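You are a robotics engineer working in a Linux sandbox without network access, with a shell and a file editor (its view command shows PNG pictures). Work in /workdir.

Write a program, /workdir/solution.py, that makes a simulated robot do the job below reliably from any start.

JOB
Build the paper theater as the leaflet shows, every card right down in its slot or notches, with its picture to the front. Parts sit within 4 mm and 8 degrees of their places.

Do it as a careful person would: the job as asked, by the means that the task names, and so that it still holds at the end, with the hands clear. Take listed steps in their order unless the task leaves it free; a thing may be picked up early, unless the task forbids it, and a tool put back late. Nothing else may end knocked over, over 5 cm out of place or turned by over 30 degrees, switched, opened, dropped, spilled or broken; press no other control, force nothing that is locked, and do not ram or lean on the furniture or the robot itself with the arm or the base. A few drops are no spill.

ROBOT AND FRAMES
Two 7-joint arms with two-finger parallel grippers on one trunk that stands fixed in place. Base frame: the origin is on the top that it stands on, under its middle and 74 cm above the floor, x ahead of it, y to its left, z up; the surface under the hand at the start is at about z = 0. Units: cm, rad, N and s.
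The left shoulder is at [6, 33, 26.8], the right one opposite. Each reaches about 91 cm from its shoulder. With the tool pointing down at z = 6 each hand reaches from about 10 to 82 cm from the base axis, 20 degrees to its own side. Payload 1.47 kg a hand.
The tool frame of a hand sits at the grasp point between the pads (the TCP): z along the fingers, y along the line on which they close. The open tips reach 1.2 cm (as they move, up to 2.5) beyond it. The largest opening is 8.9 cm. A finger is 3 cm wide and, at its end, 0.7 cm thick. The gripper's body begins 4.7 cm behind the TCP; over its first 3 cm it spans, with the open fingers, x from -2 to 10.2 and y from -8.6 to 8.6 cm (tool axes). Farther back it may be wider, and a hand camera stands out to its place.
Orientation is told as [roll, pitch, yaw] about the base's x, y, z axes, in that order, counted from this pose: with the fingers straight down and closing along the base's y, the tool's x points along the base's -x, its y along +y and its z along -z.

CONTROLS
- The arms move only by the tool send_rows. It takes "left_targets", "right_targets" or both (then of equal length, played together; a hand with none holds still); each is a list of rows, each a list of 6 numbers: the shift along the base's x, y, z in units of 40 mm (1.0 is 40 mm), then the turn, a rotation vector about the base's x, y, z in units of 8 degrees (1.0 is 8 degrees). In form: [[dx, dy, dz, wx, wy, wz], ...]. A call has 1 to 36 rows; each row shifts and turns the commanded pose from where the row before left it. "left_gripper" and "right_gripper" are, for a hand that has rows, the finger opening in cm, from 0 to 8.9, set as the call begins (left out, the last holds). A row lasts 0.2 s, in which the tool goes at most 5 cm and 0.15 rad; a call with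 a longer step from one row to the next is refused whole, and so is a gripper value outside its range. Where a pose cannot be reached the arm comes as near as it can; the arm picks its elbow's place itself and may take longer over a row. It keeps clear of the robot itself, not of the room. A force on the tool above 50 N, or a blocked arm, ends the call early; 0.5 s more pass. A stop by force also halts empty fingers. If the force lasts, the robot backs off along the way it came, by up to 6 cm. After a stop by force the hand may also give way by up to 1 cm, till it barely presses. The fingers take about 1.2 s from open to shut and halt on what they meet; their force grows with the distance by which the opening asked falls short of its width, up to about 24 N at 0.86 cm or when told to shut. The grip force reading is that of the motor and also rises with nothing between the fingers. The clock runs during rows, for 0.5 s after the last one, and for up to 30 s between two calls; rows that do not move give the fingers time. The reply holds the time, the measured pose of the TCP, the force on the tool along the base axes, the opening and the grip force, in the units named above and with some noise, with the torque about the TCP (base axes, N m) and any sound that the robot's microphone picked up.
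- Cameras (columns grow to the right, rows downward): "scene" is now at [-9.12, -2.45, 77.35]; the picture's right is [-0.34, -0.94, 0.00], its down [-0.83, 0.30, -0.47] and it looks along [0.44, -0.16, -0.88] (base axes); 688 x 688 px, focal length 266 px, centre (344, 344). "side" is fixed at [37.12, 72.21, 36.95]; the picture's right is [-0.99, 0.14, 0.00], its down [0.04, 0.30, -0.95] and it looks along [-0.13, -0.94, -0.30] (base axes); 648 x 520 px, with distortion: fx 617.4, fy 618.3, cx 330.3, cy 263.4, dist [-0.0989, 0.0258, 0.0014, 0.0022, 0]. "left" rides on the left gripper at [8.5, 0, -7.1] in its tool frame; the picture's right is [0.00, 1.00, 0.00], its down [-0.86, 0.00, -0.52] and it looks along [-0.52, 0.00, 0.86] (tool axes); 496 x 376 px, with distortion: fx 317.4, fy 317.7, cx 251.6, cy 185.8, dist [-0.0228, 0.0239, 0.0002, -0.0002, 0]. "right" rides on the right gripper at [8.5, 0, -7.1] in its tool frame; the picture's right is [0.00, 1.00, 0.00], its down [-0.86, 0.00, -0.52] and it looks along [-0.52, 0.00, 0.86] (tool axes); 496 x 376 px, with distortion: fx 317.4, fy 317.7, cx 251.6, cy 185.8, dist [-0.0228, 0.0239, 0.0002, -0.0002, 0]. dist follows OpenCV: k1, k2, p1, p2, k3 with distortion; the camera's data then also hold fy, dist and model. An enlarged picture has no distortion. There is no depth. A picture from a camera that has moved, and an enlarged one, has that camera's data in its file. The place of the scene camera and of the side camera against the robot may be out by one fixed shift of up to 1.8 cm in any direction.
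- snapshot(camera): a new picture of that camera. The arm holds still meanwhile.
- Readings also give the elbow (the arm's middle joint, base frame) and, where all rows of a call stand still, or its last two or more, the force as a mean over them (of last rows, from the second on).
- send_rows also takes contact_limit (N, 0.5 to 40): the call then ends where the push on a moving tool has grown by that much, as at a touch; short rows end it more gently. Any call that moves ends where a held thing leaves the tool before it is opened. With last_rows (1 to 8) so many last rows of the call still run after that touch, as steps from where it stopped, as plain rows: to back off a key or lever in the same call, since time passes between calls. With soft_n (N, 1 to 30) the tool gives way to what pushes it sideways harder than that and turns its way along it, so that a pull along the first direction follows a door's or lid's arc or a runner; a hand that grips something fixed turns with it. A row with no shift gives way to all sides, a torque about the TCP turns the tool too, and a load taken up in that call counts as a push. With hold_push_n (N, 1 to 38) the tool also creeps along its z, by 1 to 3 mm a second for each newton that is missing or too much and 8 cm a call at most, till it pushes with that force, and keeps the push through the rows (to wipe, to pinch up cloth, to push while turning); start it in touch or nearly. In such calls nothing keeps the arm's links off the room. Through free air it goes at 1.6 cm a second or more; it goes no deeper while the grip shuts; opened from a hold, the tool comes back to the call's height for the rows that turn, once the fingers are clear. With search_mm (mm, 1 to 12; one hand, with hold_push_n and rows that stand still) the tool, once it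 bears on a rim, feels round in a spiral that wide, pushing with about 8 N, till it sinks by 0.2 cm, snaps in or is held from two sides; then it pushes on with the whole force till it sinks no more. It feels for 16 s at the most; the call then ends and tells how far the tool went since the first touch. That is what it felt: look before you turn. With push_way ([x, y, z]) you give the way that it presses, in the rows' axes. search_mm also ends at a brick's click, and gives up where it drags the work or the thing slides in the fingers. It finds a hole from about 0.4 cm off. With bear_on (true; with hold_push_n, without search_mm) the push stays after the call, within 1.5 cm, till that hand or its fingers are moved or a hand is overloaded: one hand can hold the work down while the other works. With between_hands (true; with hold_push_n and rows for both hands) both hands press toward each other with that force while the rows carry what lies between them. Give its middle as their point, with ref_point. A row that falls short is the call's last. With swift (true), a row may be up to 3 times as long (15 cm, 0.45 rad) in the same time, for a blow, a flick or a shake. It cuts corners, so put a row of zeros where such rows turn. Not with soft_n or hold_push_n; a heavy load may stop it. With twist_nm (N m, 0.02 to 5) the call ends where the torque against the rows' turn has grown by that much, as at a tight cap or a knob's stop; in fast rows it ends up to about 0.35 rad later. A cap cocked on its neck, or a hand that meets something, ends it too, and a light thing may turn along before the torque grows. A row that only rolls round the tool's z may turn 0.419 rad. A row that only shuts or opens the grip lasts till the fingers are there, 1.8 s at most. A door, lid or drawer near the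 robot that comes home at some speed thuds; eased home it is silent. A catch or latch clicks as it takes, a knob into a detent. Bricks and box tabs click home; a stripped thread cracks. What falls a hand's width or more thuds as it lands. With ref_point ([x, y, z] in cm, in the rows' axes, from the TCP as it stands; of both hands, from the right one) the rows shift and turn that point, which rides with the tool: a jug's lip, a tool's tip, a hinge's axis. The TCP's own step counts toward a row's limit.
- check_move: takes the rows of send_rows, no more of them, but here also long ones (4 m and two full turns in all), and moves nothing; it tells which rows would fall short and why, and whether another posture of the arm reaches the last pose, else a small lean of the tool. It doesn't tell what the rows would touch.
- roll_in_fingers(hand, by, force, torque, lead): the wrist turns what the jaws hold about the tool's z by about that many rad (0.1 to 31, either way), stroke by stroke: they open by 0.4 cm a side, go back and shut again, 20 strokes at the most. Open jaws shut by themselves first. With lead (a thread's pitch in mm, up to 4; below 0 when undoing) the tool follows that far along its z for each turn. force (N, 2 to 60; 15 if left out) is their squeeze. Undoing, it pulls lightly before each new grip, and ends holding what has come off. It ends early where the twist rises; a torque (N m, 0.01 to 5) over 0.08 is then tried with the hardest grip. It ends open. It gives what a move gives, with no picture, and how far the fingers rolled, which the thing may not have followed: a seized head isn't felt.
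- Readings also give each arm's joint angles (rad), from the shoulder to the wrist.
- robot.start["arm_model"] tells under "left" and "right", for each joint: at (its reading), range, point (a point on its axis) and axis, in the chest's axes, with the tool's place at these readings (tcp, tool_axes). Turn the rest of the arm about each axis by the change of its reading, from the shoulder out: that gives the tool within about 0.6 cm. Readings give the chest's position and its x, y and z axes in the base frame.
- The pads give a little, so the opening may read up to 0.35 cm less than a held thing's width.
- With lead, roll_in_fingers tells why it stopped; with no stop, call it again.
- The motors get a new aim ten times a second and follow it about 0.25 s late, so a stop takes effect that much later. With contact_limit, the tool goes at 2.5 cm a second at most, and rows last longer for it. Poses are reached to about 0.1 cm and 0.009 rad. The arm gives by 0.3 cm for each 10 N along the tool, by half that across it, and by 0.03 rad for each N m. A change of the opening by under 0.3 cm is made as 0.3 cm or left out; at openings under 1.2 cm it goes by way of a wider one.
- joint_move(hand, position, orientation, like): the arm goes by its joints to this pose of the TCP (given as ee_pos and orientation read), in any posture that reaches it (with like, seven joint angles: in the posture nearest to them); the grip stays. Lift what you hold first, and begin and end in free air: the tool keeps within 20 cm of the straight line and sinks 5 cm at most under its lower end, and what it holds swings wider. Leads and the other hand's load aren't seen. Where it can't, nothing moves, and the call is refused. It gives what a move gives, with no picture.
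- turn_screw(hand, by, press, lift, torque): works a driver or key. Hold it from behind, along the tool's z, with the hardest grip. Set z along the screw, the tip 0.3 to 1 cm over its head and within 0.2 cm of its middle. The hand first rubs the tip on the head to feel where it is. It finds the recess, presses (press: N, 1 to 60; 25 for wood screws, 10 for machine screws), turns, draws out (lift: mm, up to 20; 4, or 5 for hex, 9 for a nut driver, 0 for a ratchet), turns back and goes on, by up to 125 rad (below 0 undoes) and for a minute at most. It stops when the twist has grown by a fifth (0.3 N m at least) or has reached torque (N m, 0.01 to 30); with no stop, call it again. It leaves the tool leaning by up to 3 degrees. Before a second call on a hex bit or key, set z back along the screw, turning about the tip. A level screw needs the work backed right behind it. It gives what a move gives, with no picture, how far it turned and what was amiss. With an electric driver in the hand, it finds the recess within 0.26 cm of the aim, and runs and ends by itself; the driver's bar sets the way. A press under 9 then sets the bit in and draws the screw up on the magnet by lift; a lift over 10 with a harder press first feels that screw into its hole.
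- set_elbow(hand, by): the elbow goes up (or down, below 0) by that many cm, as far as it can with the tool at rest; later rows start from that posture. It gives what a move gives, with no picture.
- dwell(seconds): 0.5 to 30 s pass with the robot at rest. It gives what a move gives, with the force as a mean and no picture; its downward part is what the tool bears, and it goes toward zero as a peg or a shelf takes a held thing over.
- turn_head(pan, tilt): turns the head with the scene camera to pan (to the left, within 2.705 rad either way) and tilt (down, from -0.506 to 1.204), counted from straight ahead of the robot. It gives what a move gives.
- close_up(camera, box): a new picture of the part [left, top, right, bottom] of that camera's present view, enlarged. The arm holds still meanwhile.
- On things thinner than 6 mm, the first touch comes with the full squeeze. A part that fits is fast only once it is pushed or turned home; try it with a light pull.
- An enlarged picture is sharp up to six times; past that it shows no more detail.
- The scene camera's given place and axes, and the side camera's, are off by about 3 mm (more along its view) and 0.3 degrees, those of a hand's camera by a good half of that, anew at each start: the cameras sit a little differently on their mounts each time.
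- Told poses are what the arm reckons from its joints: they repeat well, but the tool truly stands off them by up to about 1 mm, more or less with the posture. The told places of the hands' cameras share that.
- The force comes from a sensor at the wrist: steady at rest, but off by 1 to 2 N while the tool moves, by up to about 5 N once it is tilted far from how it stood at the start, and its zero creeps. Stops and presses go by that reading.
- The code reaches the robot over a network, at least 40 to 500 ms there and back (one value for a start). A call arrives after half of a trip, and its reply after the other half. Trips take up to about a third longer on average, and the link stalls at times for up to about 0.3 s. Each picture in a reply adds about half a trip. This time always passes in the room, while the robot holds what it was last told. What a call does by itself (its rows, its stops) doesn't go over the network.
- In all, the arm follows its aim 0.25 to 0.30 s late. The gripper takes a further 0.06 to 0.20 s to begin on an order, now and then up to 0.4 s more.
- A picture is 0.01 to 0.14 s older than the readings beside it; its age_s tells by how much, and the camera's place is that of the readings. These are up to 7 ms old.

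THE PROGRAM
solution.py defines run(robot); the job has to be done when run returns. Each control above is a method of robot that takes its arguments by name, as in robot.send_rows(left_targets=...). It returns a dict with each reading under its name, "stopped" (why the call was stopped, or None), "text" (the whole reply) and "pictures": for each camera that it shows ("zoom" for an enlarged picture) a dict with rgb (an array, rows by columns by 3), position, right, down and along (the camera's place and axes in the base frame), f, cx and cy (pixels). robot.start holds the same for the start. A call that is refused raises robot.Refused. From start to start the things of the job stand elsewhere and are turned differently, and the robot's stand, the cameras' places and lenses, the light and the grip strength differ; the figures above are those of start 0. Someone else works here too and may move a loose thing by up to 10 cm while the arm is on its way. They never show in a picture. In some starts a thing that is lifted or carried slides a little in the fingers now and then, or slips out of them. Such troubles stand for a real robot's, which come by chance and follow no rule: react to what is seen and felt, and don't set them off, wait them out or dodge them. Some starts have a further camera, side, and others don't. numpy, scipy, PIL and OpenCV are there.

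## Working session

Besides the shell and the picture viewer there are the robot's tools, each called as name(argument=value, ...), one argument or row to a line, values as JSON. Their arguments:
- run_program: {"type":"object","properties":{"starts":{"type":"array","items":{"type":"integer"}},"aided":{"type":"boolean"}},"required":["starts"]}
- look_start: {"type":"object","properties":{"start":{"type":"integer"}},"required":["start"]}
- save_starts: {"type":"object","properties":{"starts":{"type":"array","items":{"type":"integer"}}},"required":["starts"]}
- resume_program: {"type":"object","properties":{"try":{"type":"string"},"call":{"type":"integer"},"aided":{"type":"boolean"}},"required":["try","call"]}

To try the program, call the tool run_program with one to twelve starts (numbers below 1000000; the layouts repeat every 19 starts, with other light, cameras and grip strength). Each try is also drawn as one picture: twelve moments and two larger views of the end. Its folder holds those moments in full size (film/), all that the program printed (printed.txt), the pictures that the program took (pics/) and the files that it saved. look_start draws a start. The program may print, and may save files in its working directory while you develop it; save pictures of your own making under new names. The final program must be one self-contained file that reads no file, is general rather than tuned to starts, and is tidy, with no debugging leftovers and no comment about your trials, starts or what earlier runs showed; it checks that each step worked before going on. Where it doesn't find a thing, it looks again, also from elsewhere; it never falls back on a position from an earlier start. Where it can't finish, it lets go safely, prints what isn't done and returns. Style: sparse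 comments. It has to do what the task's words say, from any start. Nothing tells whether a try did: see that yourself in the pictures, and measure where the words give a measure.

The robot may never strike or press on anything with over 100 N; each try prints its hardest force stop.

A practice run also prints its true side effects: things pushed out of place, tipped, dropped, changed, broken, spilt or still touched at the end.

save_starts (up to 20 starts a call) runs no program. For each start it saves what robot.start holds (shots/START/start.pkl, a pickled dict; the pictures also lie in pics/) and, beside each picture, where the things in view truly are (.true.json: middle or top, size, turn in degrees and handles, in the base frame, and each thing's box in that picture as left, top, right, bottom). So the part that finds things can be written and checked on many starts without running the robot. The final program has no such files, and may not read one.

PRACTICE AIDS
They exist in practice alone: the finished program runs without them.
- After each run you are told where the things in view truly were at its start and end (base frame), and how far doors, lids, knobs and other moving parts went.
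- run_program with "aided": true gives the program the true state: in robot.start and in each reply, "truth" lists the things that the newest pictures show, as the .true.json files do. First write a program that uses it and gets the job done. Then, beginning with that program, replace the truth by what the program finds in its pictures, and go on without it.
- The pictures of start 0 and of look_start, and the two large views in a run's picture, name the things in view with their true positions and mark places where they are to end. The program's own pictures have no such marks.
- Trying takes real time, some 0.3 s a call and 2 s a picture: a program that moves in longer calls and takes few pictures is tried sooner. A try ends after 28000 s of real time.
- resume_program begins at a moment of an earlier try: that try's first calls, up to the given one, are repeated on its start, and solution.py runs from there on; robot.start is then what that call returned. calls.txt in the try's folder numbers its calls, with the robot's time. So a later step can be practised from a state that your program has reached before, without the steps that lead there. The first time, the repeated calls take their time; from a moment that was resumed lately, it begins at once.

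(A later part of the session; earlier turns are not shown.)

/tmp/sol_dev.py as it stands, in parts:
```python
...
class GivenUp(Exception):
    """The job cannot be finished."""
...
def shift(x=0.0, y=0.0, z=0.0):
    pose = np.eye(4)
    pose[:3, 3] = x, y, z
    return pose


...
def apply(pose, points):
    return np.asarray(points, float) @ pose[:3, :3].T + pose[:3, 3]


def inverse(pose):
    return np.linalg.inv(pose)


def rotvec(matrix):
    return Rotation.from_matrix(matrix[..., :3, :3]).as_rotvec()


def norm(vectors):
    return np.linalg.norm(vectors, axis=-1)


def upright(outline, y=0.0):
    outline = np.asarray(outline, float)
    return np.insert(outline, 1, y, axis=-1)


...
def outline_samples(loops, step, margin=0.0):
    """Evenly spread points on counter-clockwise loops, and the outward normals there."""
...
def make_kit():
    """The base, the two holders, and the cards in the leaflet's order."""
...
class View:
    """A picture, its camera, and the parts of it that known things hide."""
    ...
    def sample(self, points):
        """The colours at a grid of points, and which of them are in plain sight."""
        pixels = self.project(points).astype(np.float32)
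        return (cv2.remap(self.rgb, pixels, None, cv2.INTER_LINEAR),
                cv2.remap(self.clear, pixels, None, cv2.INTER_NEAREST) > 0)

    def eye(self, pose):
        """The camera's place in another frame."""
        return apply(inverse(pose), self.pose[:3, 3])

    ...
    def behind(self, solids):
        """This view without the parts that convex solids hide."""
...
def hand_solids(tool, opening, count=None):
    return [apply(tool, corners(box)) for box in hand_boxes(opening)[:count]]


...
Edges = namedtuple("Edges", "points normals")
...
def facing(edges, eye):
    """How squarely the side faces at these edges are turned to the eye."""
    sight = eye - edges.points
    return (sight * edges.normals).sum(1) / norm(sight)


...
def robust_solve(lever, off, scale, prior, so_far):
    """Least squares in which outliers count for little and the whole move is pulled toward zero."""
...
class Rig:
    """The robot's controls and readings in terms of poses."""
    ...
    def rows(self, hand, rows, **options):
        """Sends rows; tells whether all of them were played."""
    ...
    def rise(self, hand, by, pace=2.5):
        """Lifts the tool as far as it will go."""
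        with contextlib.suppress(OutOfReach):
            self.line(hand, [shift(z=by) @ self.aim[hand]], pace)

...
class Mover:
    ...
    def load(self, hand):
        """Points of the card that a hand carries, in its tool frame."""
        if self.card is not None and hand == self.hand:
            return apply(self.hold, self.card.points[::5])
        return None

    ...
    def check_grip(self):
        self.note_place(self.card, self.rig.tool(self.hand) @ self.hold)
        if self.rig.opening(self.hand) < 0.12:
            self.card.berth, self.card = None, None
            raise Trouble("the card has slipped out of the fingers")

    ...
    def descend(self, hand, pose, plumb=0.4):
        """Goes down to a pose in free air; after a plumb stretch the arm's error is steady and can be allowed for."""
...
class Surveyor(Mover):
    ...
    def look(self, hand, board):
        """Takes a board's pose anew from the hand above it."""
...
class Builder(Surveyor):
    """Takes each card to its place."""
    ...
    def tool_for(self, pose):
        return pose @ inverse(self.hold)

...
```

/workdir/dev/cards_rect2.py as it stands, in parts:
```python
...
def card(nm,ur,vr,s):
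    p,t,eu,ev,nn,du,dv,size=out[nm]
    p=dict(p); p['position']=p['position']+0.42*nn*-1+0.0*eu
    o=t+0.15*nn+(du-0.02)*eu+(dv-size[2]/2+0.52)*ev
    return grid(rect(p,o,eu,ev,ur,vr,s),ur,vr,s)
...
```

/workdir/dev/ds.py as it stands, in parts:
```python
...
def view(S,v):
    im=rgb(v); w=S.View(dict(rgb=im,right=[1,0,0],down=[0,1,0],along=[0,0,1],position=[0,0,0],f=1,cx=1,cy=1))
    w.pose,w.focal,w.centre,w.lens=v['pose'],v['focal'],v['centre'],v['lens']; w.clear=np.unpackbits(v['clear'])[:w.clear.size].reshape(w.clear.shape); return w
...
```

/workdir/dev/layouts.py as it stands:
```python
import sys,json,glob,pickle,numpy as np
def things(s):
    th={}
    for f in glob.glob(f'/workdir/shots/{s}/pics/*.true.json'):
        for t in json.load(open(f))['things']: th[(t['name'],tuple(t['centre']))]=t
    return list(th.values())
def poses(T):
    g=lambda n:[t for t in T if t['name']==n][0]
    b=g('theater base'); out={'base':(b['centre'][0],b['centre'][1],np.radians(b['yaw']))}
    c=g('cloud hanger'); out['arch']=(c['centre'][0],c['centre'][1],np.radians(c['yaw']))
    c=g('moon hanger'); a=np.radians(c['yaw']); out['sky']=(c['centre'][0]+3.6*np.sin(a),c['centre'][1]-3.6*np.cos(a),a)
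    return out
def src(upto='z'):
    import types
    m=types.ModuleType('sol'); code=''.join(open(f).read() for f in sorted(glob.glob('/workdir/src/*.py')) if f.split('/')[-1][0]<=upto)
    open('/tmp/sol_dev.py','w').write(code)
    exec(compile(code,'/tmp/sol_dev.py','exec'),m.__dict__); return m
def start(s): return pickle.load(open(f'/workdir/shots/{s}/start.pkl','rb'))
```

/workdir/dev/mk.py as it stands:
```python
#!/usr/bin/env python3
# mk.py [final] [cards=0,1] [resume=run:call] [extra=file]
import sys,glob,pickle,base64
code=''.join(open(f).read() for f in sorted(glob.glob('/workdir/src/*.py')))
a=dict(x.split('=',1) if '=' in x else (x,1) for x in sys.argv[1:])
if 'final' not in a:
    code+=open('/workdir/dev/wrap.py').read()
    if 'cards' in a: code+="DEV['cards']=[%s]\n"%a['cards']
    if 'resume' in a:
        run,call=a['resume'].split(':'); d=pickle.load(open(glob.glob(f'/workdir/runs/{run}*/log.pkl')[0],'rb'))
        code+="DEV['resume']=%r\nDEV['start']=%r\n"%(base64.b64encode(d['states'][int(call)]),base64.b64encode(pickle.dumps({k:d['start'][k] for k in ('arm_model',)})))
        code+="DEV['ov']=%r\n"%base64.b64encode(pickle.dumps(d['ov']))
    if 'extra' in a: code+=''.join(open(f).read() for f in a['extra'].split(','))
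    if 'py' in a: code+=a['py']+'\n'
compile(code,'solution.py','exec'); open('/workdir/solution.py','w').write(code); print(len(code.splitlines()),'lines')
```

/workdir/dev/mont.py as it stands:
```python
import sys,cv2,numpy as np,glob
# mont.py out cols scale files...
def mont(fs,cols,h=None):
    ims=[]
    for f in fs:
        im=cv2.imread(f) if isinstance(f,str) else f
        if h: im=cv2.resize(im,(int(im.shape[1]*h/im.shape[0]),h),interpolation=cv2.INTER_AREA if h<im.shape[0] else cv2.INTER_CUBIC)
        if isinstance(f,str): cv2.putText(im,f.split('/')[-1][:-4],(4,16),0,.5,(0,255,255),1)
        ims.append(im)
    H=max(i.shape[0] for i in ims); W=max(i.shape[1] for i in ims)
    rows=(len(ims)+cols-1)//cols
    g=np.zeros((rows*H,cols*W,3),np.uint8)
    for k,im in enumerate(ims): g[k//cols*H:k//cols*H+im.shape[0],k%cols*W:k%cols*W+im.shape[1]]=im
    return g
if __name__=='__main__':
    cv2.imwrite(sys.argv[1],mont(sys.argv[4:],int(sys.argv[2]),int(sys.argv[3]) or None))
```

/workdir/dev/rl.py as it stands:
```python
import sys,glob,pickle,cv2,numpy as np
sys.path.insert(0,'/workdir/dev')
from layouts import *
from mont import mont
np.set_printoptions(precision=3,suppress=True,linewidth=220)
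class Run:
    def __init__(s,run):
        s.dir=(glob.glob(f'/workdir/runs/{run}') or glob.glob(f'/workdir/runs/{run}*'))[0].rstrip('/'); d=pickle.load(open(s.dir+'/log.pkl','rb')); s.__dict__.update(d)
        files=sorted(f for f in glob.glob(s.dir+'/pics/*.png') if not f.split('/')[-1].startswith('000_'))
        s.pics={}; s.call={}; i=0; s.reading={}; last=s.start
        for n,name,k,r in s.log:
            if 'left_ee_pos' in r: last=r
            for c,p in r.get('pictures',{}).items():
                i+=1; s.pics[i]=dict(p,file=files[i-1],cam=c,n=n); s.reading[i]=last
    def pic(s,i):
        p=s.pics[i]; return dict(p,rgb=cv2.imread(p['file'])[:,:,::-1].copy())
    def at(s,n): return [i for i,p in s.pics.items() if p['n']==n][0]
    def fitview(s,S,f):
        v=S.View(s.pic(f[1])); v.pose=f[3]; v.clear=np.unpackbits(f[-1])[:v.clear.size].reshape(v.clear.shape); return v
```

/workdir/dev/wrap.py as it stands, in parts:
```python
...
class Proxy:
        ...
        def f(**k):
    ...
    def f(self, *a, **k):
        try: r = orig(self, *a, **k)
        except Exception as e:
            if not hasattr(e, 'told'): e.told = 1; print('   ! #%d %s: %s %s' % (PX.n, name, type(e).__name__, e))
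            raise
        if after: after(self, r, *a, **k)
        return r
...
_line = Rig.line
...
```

View /tmp/v.png

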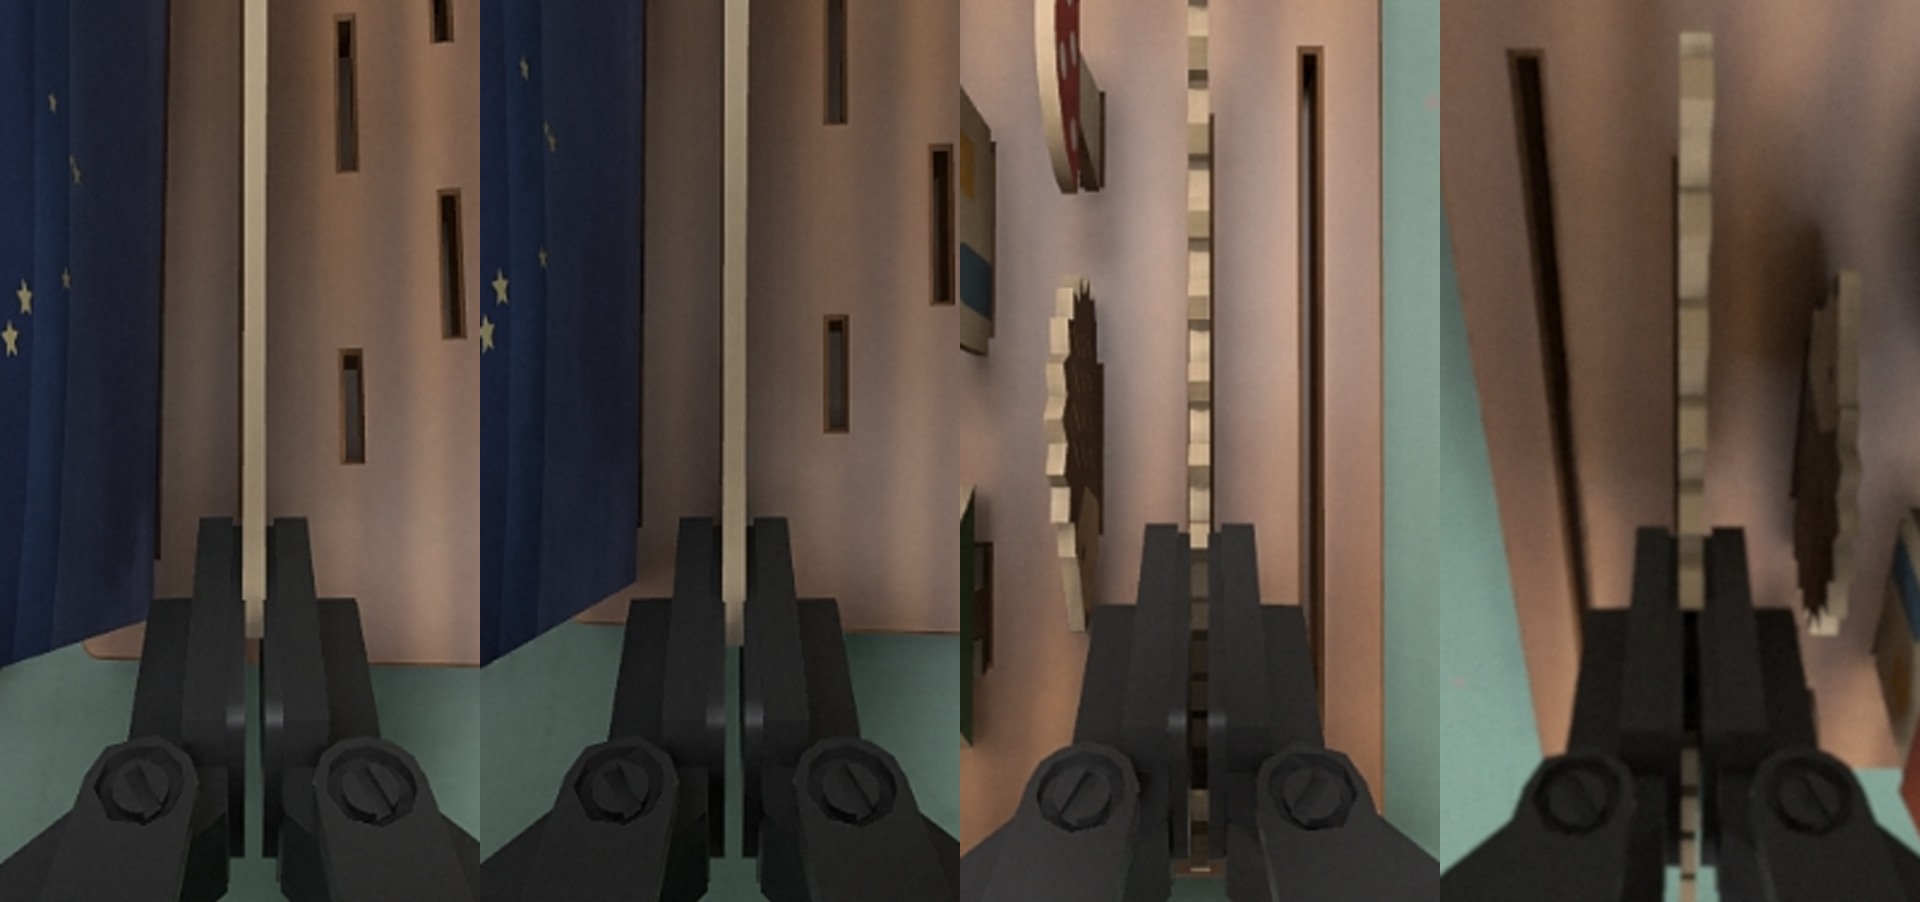

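```bash
cd /workdir; export OMP_NUM_THREADS=1 OPENBLAS_NUM_THREADS=1; cat dev/t_edge.py | head -40; cat > dev/t_band.py <<'E'
import sys,re; sys.path.insert(0,'dev')
from rl import *
import types
S=src(); kit=S.make_kit(); byname={c.name:c for c in kit[2]}
def tool(r,h):
    rig=S.Rig.__new__(S.Rig); rig.state=r; return rig.tool(h)
def band(view,card,pose):
    pts,nrm=S.outline_samples(card.loops[:1],0.15,0.05); P=S.upright(pts); N=S.upright(nrm); eye=view.eye(pose)
    ok=S.facing(S.Edges(P,N),eye)>0.3
    # self occlusion
    d=(eye-P)*(1,0,1); d/=S.norm(d)[:,None]; ray=P[:,None]+d[:,None]*np.arange(0.6,12,0.15)[:,None]
    ok&=~(card.tree.query(ray)[0]<0.15).any(1)
    P=P[ok]; offs=np.linspace(-0.45,0.45,61)
    col,clear=view.sample(S.apply(pose,P[:,None]+offs[:,None]*(0,1,0)))
    k=clear.all(1); P=P[k]; col=col[k]
    if len(P)<4: return None
    sl=S.gaussian_filter1d(col@S.PALE,1.5,axis=1,order=1,mode='nearest')
    sc=np.minimum(np.maximum(sl[:,:-20],0),1e9)**.5*np.maximum(-sl[:,20:],0)**.5
    b=sc.argmax(1); y=offs[10:-10][b]
    return P,y,sc.max(1)
for d in sorted(glob.glob('runs/034*')):
    run=d.split('/')[-1]; R=Run(run); L=open(R.dir+'/log.txt').read().split('\n'); print(run)
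    for i,l in enumerate(L):
        if l.startswith('== '): name=l[3:].split(' #')[0]; hand='left' if ' left cost' in l else 'right'; lean=l.split('lean ')[1].split()[0]
        if ' look ' in l and ' line ' in L[i+1] and L[i+1].split()[-1] in ('3.5','8'):
            n=int(l.split()[0][1:]); p=R.at(n); f=[f for f in R.fits if f[0]=='board' and f[1]==p][0]
            sh=[g for g in R.fits if g[0]=='card' and g[1]<p]; sh=max([g for g in sh if g[1]==sh[-1][1]],key=lambda g:g[7][1])
            hold=S.inverse(tool(R.reading[sh[1]],hand))@sh[7][0]; T=tool(R.reading[p],hand); card=byname[name]
            v=S.View(R.pic(p)); v.pose=f[3]; v=v.behind(S.hand_solids(T,0.3,14))
            r=band(v,card,T@hold); zs=[]; j=i+1
            while ' line ' in L[j]: zs.append(L[j].split(' z')[1].split()[0]); j+=1
            if 'rail' in name or 'hanger' in name: continue
            s='--'
            if r is not None:
                P,y,w=r; A=np.c_[np.ones(len(P)),P[:,0]]; m=S.robust_solve(A,y,0.02,np.array([1,0.02]),np.zeros(2))
                s='n%3d med %+.3f (tool %+.3f) y0 %+.3f yaw %+5.1f sd %.3f x[%.0f %.0f] eye %+.2f'%(len(P),np.median(y),np.median(y)*hold[1,1],m[0],m[1]*1000,np.median(np.abs(y-A@m)),P[:,0].min(),P[:,0].max(),v.eye(T@hold)[1])
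            print('  %-10s %-5s %4s'%(name,hand,lean),s,' '.join(zs) if len(zs)>2 else '')
E
python3 dev/t_band.py
```

```text
import sys; sys.path.insert(0,'/workdir/dev')
from rl import *
S=src('d'); C={c.name:c for c in S.make_kit()}
def tool(r,h):
    p=S.shift(*r[h+'_ee_pos']); p[:3,:3]=S.Rotation.from_euler('xyz',r[h+'_orientation']).as_matrix(); return p@S.TOOL_DOWN
ims=[]
for run in sys.argv[1:]:
    R=Run(run); print(run); hold=None
    for f in R.fits:
        if f[0]=='card':
            card=C[f[2]]; r=R.reading[f[1]]; h=min(S.HANDS,key=lambda h:S.norm(np.array(r[h+'_ee_pos'])-(38,0,42)))
            t=tool(r,h); v=S.View(R.pic(f[1])); v.pose=f[3]; eye=v.eye(t); hold=S.inverse(t)@f[7][0]; hold=S.shift(*(-hold[1,3]*eye/eye[1]))@hold; k=0
        elif hold is not None and f[2]=='base' and R.pics[f[1]]['cam']==h and f[6]==0:
            r=R.reading[f[1]]
            if not 0.12<r[h+'_opening']<0.55 or card.half_width<5: continue
            v=S.View(R.pic(f[1])); v.pose=f[3]; t=tool(r,h); v=v.behind(S.finger_solids(t,0.3))
            e=S.top_edges(card); pose=t@hold
            e=S.chosen(e,S.apply(hold,e.points)[:,0]>1.6)
            fit=S.refine(v,pose,e,None,(1e-4,0.2,1e-4,1e-5,1e-5,0.02))
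            d=S.inverse(t)@fit.pose@S.inverse(hold)
            print('  #%d %-12s %-5s q%.2f n%d  y at x=2: %.3f  x=8: %.3f  yaw %.1f mrad'%(R.pics[f[1]]['n'],card.name,h,fit.quality,fit.count,S.apply(d,(2,0,0))[1],S.apply(d,(8,0,0))[1],1000*S.rotvec(d)[2]))
034_start1
  night sky  right    0 n 21 med -0.045 (tool -0.045) y0 -0.052 yaw  -1.5 sd 0.004 x[-8 -5] eye -0.03 
  hill       left   -36 n 43 med +0.045 (tool -0.045) y0 +0.042 yaw  -0.4 sd 0.002 x[-7 -0] eye +0.16 2.27 2.24 2.76 2.30 2.69 2.24 2.72 2.27 2.71
  hill       left   -36 n 42 med +0.015 (tool -0.015) y0 +0.014 yaw  -0.5 sd 0.001 x[-7 -0] eye +0.13 2.36 2.27 2.76 2.73 2.76 2.30 2.75 2.30 2.78
  hill       left   -36 n 42 med -0.015 (tool +0.015) y0 -0.017 yaw  -0.6 sd 0.001 x[-7 -0] eye +0.12 
  hill       left   -30 n 40 med +0.015 (tool -0.015) y0 +0.007 yaw  -1.5 sd 0.002 x[-7 -1] eye +0.12 2.21 2.26 2.71 2.24 2.69 2.53 2.65 2.63 2.70
  hill       left   -30 n 40 med +0.030 (tool -0.030) y0 +0.030 yaw  -0.0 sd 0.000 x[-7 -1] eye +0.14 2.33 2.27 2.69 2.29 2.73 2.23 2.74 2.29 2.76
  hill       left   -30 n 40 med -0.270 (tool +0.270) y0 +0.024 yaw +47.7 sd 0.106 x[-7 -1] eye +0.14 
  hill       right   30 n 37 med -0.045 (tool -0.045) y0 -0.028 yaw  -3.2 sd 0.003 x[1 7] eye -0.04 
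  pine tree  right   -0 n 29 med +0.045 (tool -0.045) y0 +0.041 yaw  +3.7 sd 0.011 x[1 3] eye +0.02 
  cottage    left    15 n 14 med -0.015 (tool -0.015) y0 -0.037 yaw  -7.3 sd 0.003 x[-3 -2] eye -0.13 
  hedgehog   right    0 n 14 med -0.045 (tool -0.045) y0 -0.054 yaw  -3.8 sd 0.002 x[-4 -2] eye -0.04 
  toadstool  left    28 -- 
  fence      right  -28 n 53 med +0.030 (tool -0.030) y0 +0.029 yaw  -3.9 sd 0.004 x[-2 6] eye +0.03 2.55 2.58 2.32 2.56 2.50 2.63 2.57 2.62 1.87 1.13
  stage arch left     0 n 26 med -0.060 (tool -0.060) y0 -0.081 yaw  -3.9 sd 0.004 x[-8 -4] eye -0.16 1.85 1.61 1.84 0.72
034_start11
  night sky  right    0 n 19 med -0.015 (tool -0.015) y0 -0.014 yaw  +0.1 sd 0.000 x[-8 -5] eye -0.11 
  hill       left   -36 n 43 med +0.030 (tool -0.030) y0 +0.048 yaw  +3.2 sd 0.003 x[-7 -0] eye +0.06 
  pine tree  right   -0 n 27 med -0.015 (tool +0.015) y0 -0.018 yaw  +3.0 sd 0.012 x[1 3] eye +0.10 
  cottage    left     0 n 23 med -0.030 (tool -0.030) y0 -0.030 yaw  -0.8 sd 0.002 x[-3 -2] eye -0.05 1.92 2.21 1.73
  hedgehog   right    0 n 15 med +0.000 (tool +0.000) y0 -0.000 yaw  +0.0 sd 0.000 x[-4 -2] eye -0.11 
  toadstool  left     0 n 16 med +0.023 (tool +0.022) y0 +0.032 yaw +11.2 sd 0.008 x[-2 -1] eye -0.04 
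  fence      right    0 n 38 med +0.015 (tool +0.015) y0 +0.017 yaw  +0.3 sd 0.001 x[-8 -3] eye -0.09 
  stage arch left     0 n 25 med -0.060 (tool -0.060) y0 -0.090 yaw  -4.5 sd 0.005 x[-8 -4] eye -0.07 
034_start12
  night sky  right    0 n 18 med -0.300 (tool -0.300) y0 -0.278 yaw -33.0 sd 0.224 x[-8 -6] eye +0.11 2.32 2.30 2.54 1.78 0.72
  hill       left   -30 n 39 med -0.015 (tool +0.015) y0 -0.022 yaw  -2.8 sd 0.004 x[-7 -1] eye +0.02 2.22 2.57 2.17 2.65 2.50 2.70 2.64 2.68 2.19
  hill       left   -30 n 39 med +0.015 (tool -0.015) y0 +0.003 yaw  -2.3 sd 0.004 x[-7 -1] eye +0.06 2.22 2.53 2.19 2.60 2.47 2.74 2.20 2.61 2.55
  hill       left   -30 n 39 med +0.000 (tool -0.000) y0 -0.013 yaw  -2.5 sd 0.004 x[-7 -1] eye +0.04 
  hill       right  -30 n 41 med -0.015 (tool +0.015) y0 -0.009 yaw  +1.3 sd 0.002 x[-7 -1] eye -0.12 2.38 2.22 2.61 2.17 2.59 2.57 2.60 2.44 2.61
  hill       right  -30 n 41 med -0.030 (tool +0.030) y0 -0.021 yaw  +3.7 sd 0.003 x[-7 -1] eye -0.15 2.26 2.18 2.61 2.18 2.61 2.44 2.60 2.46 2.61
  hill       right  -30 n 41 med +0.015 (tool -0.015) y0 -0.001 yaw  -2.6 sd 0.006 x[-7 -1] eye -0.13 
  hill       right   36 n 41 med +0.030 (tool +0.030) y0 +0.023 yaw  +3.0 sd 0.004 x[1 7] eye +0.14 
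  pine tree  right    0 n 25 med -0.015 (tool -0.015) y0 -0.020 yaw  +2.6 sd 0.011 x[-3 -1] eye +0.09 
  cottage    left     0 n 24 med +0.270 (tool +0.270) y0 +0.260 yaw  -4.2 sd 0.015 x[-3 -2] eye -0.03 
  hedgehog   right    0 n 14 med +0.015 (tool +0.015) y0 +0.014 yaw  -0.3 sd 0.000 x[-4 -2] eye +0.13 1.78 1.92 2.02 0.66
  toadstool  left    28 -- 
  fence      right  -28 n 57 med -0.015 (tool +0.015) y0 -0.017 yaw  +6.5 sd 0.009 x[-2 6] eye -0.12 2.50 2.50 2.61 2.52 2.54 2.63 2.58 2.44 2.60
  fence      right  -28 n 55 med -0.030 (tool +0.030) y0 -0.030 yaw  +1.9 sd 0.004 x[-2 6] eye -0.13 2.35 2.52 2.66 2.58 2.65 2.55 2.60 2.55 2.64
  fence      right  -28 n 56 med +0.045 (tool -0.045) y0 +0.055 yaw -12.0 sd 0.069 x[-2 6] eye -0.15 
  fence      right  -40 n 62 med -0.015 (tool +0.015) y0 -0.013 yaw  +2.6 sd 0.008 x[-1 7] eye -0.12 
  stage arch left     0 n 24 med +0.128 (tool +0.127) y0 -0.020 yaw  -3.1 sd 0.266 x[-8 -5] eye -0.01 2.59 2.55 2.26 1.85 1.55 2.44 2.58 2.29 2.55 1.96 0.65
034_start14
  night sky  right    0 n 18 med -0.015 (tool -0.015) y0 -0.053 yaw  -6.3 sd 0.006 x[-8 -6] eye +0.05 
  hill       left   -36 n 43 med -0.015 (tool +0.015) y0 -0.036 yaw  -5.2 sd 0.004 x[-7 -0] eye +0.09 
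  pine tree  right   -0 n 27 med +0.060 (tool -0.060) y0 +0.060 yaw  +0.0 sd 0.000 x[1 3] eye -0.01 
  cottage    left    -0 n 25 med -0.030 (tool +0.030) y0 -0.035 yaw  +2.1 sd 0.000 x[2 3] eye +0.07 
  hedgehog   right    0 n 14 med -0.030 (tool -0.030) y0 -0.030 yaw  +0.0 sd 0.000 x[-4 -2] eye +0.02 
  toadstool  left    -0 n 16 med +0.015 (tool -0.015) y0 +0.023 yaw  -2.8 sd 0.009 x[1 2] eye +0.11 
  fence      left     0 n 42 med +0.030 (tool +0.030) y0 +0.010 yaw  -4.3 sd 0.003 x[-8 -3] eye -0.09 2.30 2.42 2.31 2.47 2.46 2.54 2.55 2.50 1.83 0.66
  stage arch left     0 n 27 med +0.015 (tool +0.015) y0 +0.021 yaw  +0.7 sd 0.014 x[-8 -4] eye -0.12 
034_start15
  night sky  right    0 n 19 med +0.015 (tool +0.015) y0 +0.010 yaw  -0.3 sd 0.003 x[-8 -5] eye +0.10 
  hill       right  -36 n 41 med +0.075 (tool -0.075) y0 +0.271 yaw +44.6 sd 0.067 x[-7 -1] eye -0.09 
  hill       right    0 n 39 med +0.000 (tool +0.000) y0 +0.000 yaw  -1.2 sd 0.003 x[-5 1] eye +0.10 
  pine tree  right    0 n 25 med +0.015 (tool +0.015) y0 -0.005 yaw -11.6 sd 0.004 x[-3 -1] eye +0.10 
  cottage    right    0 n 23 med -0.015 (tool -0.015) y0 -0.028 yaw  -2.8 sd 0.007 x[-3 -2] eye +0.07 
  hedgehog   right   15 n 14 med +0.015 (tool +0.015) y0 +0.015 yaw  -0.0 sd 0.000 x[-3 -2] eye +0.10 
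  toadstool  right    0 n 16 med -0.015 (tool -0.015) y0 -0.016 yaw  +4.0 sd 0.011 x[-2 -1] eye +0.08 2.00 1.92 2.25 0.74
  fence      right   15 n 40 med +0.015 (tool +0.015) y0 +0.025 yaw  +1.4 sd 0.003 x[-8 -2] eye +0.11 2.19 2.19 2.50 1.89 0.60
  stage arch right    0 n 25 med -0.015 (tool -0.015) y0 -0.029 yaw  -2.0 sd 0.002 x[-8 -4] eye +0.07 
034_start16
  night sky  right    0 n 18 med -0.030 (tool -0.030) y0 -0.197 yaw -22.1 sd 0.012 x[-8 -6] eye +0.19 2.54 1.91 0.67
  hill       left   -36 n 43 med -0.060 (tool +0.060) y0 -0.048 yaw  +5.4 sd 0.005 x[-7 -0] eye -0.19 
  pine tree  right    0 n 25 med -0.045 (tool -0.045) y0 -0.043 yaw  +0.4 sd 0.001 x[-3 -1] eye +0.18 
  cottage    left    15 n 15 med +0.015 (tool +0.015) y0 +0.015 yaw  -0.0 sd 0.000 x[-3 -2] eye +0.15 
  hedgehog   right    0 n 14 med +0.015 (tool +0.015) y0 +0.015 yaw  -0.0 sd 0.000 x[-4 -2] eye +0.23 
  toadstool  left    28 -- 
  fence      right    0 n 40 med +0.000 (tool +0.000) y0 +0.001 yaw  +0.7 sd 0.003 x[-8 -3] eye +0.21 2.59 2.44 2.60 2.45 2.48 2.25 2.52 2.49 2.52
  fence      right    0 n 39 med -0.015 (tool -0.015) y0 -0.015 yaw  +0.7 sd 0.004 x[-8 -3] eye +0.20 2.47 2.23 2.59 1.91 0.68
  stage arch left     0 n 26 med +0.015 (tool +0.015) y0 +0.015 yaw  -0.0 sd 0.000 x[-8 -4] eye +0.15 
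034_start17
  night sky  right    0 n 17 med -0.030 (tool -0.030) y0 -0.030 yaw  +0.0 sd 0.000 x[-8 -5] eye -0.14 
  hill       left   -36 n 44 med +0.008 (tool -0.007) y0 +0.018 yaw  +3.0 sd 0.003 x[-7 -0] eye +0.03 
  pine tree  right   -0 n 27 med +0.000 (tool -0.000) y0 +0.024 yaw -15.1 sd 0.009 x[1 3] eye +0.11 
  cottage    left    -0 n 26 med -0.030 (tool +0.030) y0 -0.029 yaw  +0.2 sd 0.015 x[2 3] eye +0.01 
  hedgehog   right    0 n 14 med -0.015 (tool -0.015) y0 -0.016 yaw  -0.4 sd 0.000 x[-4 -2] eye -0.13 
  toadstool  left     0 n 17 med +0.060 (tool +0.060) y0 +0.072 yaw +15.7 sd 0.004 x[-2 -1] eye -0.00 
  fence      right   -0 n 39 med -0.045 (tool +0.045) y0 -0.041 yaw  +0.6 sd 0.008 x[-6 8] eye +0.09 
  stage arch left     0 n 27 med +0.000 (tool +0.000) y0 +0.009 yaw  +1.2 sd 0.002 x[-9 -4] eye -0.01 
```

```bash
cd /workdir; export OMP_NUM_THREADS=1 OPENBLAS_NUM_THREADS=1; cat > dev/x_step.py <<'E'

def feed_in(self, berth, goal, early):
    hand, slant, rim = self.hand, self.slant(berth), berth.depth - early
    rel = inverse(berth.pose) @ goal
    for aside in ASIDES:
        self.look(hand, berth.board); goal = berth.pose @ rel
        at = lambda h: self.tool_for(goal @ shift(*aside, h) @ slant)
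        self.descend(hand, at(rim + 0.5), 0.3)
        self.rig.rows(hand, [np.zeros(6)] * 3); f0 = np.array(self.rig.state[hand + '_ft_force']); t0 = np.array(self.rig.state[hand + '_ft_torque'])
        print('aside', aside, 'tcp in card', np.round(inverse(self.hold)[:3, 3], 1))
        for d in np.arange(-0.15, 0.9, 0.08):
            _line(self.rig, hand, [at(rim - d)], 0.12, None, 2)
            e = inverse(goal @ shift(z=rim) @ slant) @ self.rig.tool(hand) @ self.hold
            F = goal[:3, :3].T @ (self.rig.state[hand + '_ft_force'] - f0); T = goal[:3, :3].T @ (self.rig.state[hand + '_ft_torque'] - t0)
            print('   d%.2f' % d, np.round(e[:3, 3], 2), np.round(rotvec(e) * 1000), 'F', np.round(F, 1), 'T', np.round(T * 100, 0))
            if F[2] > 11: break
        self.rig.rise(hand, d + 1.2, 0.3)
        self.check_grip()
    raise GivenUp('probe')
Builder.feed_in = feed_in
Builder.withdraw = lambda s: None
ASIDES = [(0, 0), (0, 0.11), (0.3, 0.11), (-0.3, 0.11)]
E
python3 dev/mk.py resume=034_start1:86 extra=dev/x_step.py
```

```text
Traceback (most recent call last):
  File "/workdir/dev/mk.py", line 11, in <module>
    code+="DEV['resume']=%r\nDEV['start']=%r\n"%(base64.b64encode(d['states'][int(call)]),base64.b64encode(pickle.dumps({k:d['start'][k] for k in ('arm_model',)})))
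                                                                  ~~~~~~~~~~~^^^^^^^^^^^
KeyError: 86
```

```bash
cd /workdir; cat dev/mk.py; python3 -c "
import pickle; print(list(pickle.load(open('runs/034_start1/log.pkl','rb'))['states']))"
```

```text
#!/usr/bin/env python3
# mk.py [final] [cards=0,1] [resume=run:call] [extra=file]
import sys,glob,pickle,base64
code=''.join(open(f).read() for f in sorted(glob.glob('/workdir/src/*.py')))
a=dict(x.split('=',1) if '=' in x else (x,1) for x in sys.argv[1:])
if 'final' not in a:
    code+=open('/workdir/dev/wrap.py').read()
    if 'cards' in a: code+="DEV['cards']=[%s]\n"%a['cards']
    if 'resume' in a:
        run,call=a['resume'].split(':'); d=pickle.load(open(glob.glob(f'/workdir/runs/{run}*/log.pkl')[0],'rb'))
        code+="DEV['resume']=%r\nDEV['start']=%r\n"%(base64.b64encode(d['states'][int(call)]),base64.b64encode(pickle.dumps({k:d['start'][k] for k in ('arm_model',)})))
        code+="DEV['ov']=%r\n"%base64.b64encode(pickle.dumps(d['ov']))
    if 'extra' in a: code+=''.join(open(f).read() for f in a['extra'].split(','))
    if 'py' in a: code+=a['py']+'\n'
compile(code,'solution.py','exec'); open('/workdir/solution.py','w').write(code); print(len(code.splitlines()),'lines')
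[62, 86, 194, 296, 327, 355, 387, 410, 435, 509, 539, 560, 583, 604]
```

```bash
cd /workdir; sed -i "s#glob.glob(f'/workdir/runs/{run}\*/log.pkl')\[0\]#f'/workdir/runs/{run}/log.pkl'#" dev/mk.py; python3 dev/mk.py resume=034_start1:86 extra=dev/x_step.py
```

```text
2509 lines
```

resume_program(
  try="034_start1",
  call=86,
  aided=true,
)

```text
start 1: the program ran to its end; ended at 583 s after 230 calls; force stops 0; side effects: theater hills is still touched; picture: runs/035_start1/film.png
truly, at the start (base frame, cm): theater base middle [29.4, 1.8, 1.1], turned -14.0 degrees; night sky card middle [35.3, -22.2, 7.5], turned -91.0 degrees; hill card middle [30.9, 27.5, 4.3], turned -77.0 degrees; pine tree card middle [27.8, -27.3, 5.2], turned -91.0 degrees; cottage card middle [24.8, 22.0, 4.4], turned -77.0 degrees; hedgehog card middle [27.9, -17.8, 3.2], turned -91.0 degrees; toadstool card middle [22.8, 30.7, 3.6], turned -77.0 degrees; fence card middle [20.6, -22.0, 2.4], turned -91.0 degrees; stage arch middle [34.7, 28.3, 7.5], turned -77.0 degrees; notched rail middle [20.4, 25.0, 2.2], turned -77.0 degrees; notched rail middle [24.2, -22.0, 2.2], turned -91.0 degrees; moon hanger middle [31.4, -22.1, 4.0], turned -91.0 degrees; cloud hanger middle [27.4, 26.7, 3.3], turned -77.0 degrees; mini mister middle [38.3, 48.5, 4.1], turned -90.0 degrees; black dauber middle [45.3, 48.5, 3.9], turned -105.0 degrees; pink dauber middle [45.3, 55.5, 3.9], turned -65.0 degrees
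truly, at the end (base frame, cm): theater base middle [28.2, 2.7, 1.1], turned -12.0 degrees; night sky card middle [29.4, 8.6, 7.7], turned -12.0 degrees; hill card middle [28.8, 5.6, 7.5], turned -12.0 degrees; pine tree card middle [27.8, -27.3, 5.2], turned -91.0 degrees; cottage card middle [24.8, 22.0, 4.4], turned -77.0 degrees; hedgehog card middle [27.9, -17.8, 3.2], turned -91.0 degrees; toadstool card middle [22.8, 30.7, 3.6], turned -77.0 degrees; fence card middle [20.6, -22.0, 2.4], turned -91.0 degrees; stage arch middle [34.7, 28.3, 7.5], turned -77.0 degrees; notched rail middle [20.4, 25.0, 2.2], turned -77.0 degrees; notched rail middle [24.2, -22.0, 2.2], turned -91.0 degrees; moon hanger middle [31.4, -22.1, 4.0], turned -91.0 degrees; cloud hanger middle [27.4, 26.7, 3.3], turned -77.0 degrees; card holder middle [27.4, 26.7, 0.9], turned -77.0 degrees; card holder middle [27.8, -22.1, 0.9], turned -91.0 degrees; leaflet middle [59.7, 0.5, 13.3], turned -100.0 degrees
Not finished, because probe. Not in place: hill, pine tree, TRUTH bad=12: BAD night 0.68 -0.06 0.90 y0 t5 | BAD hill -0. END t583 calls 230 pics 34 cpu 24
```

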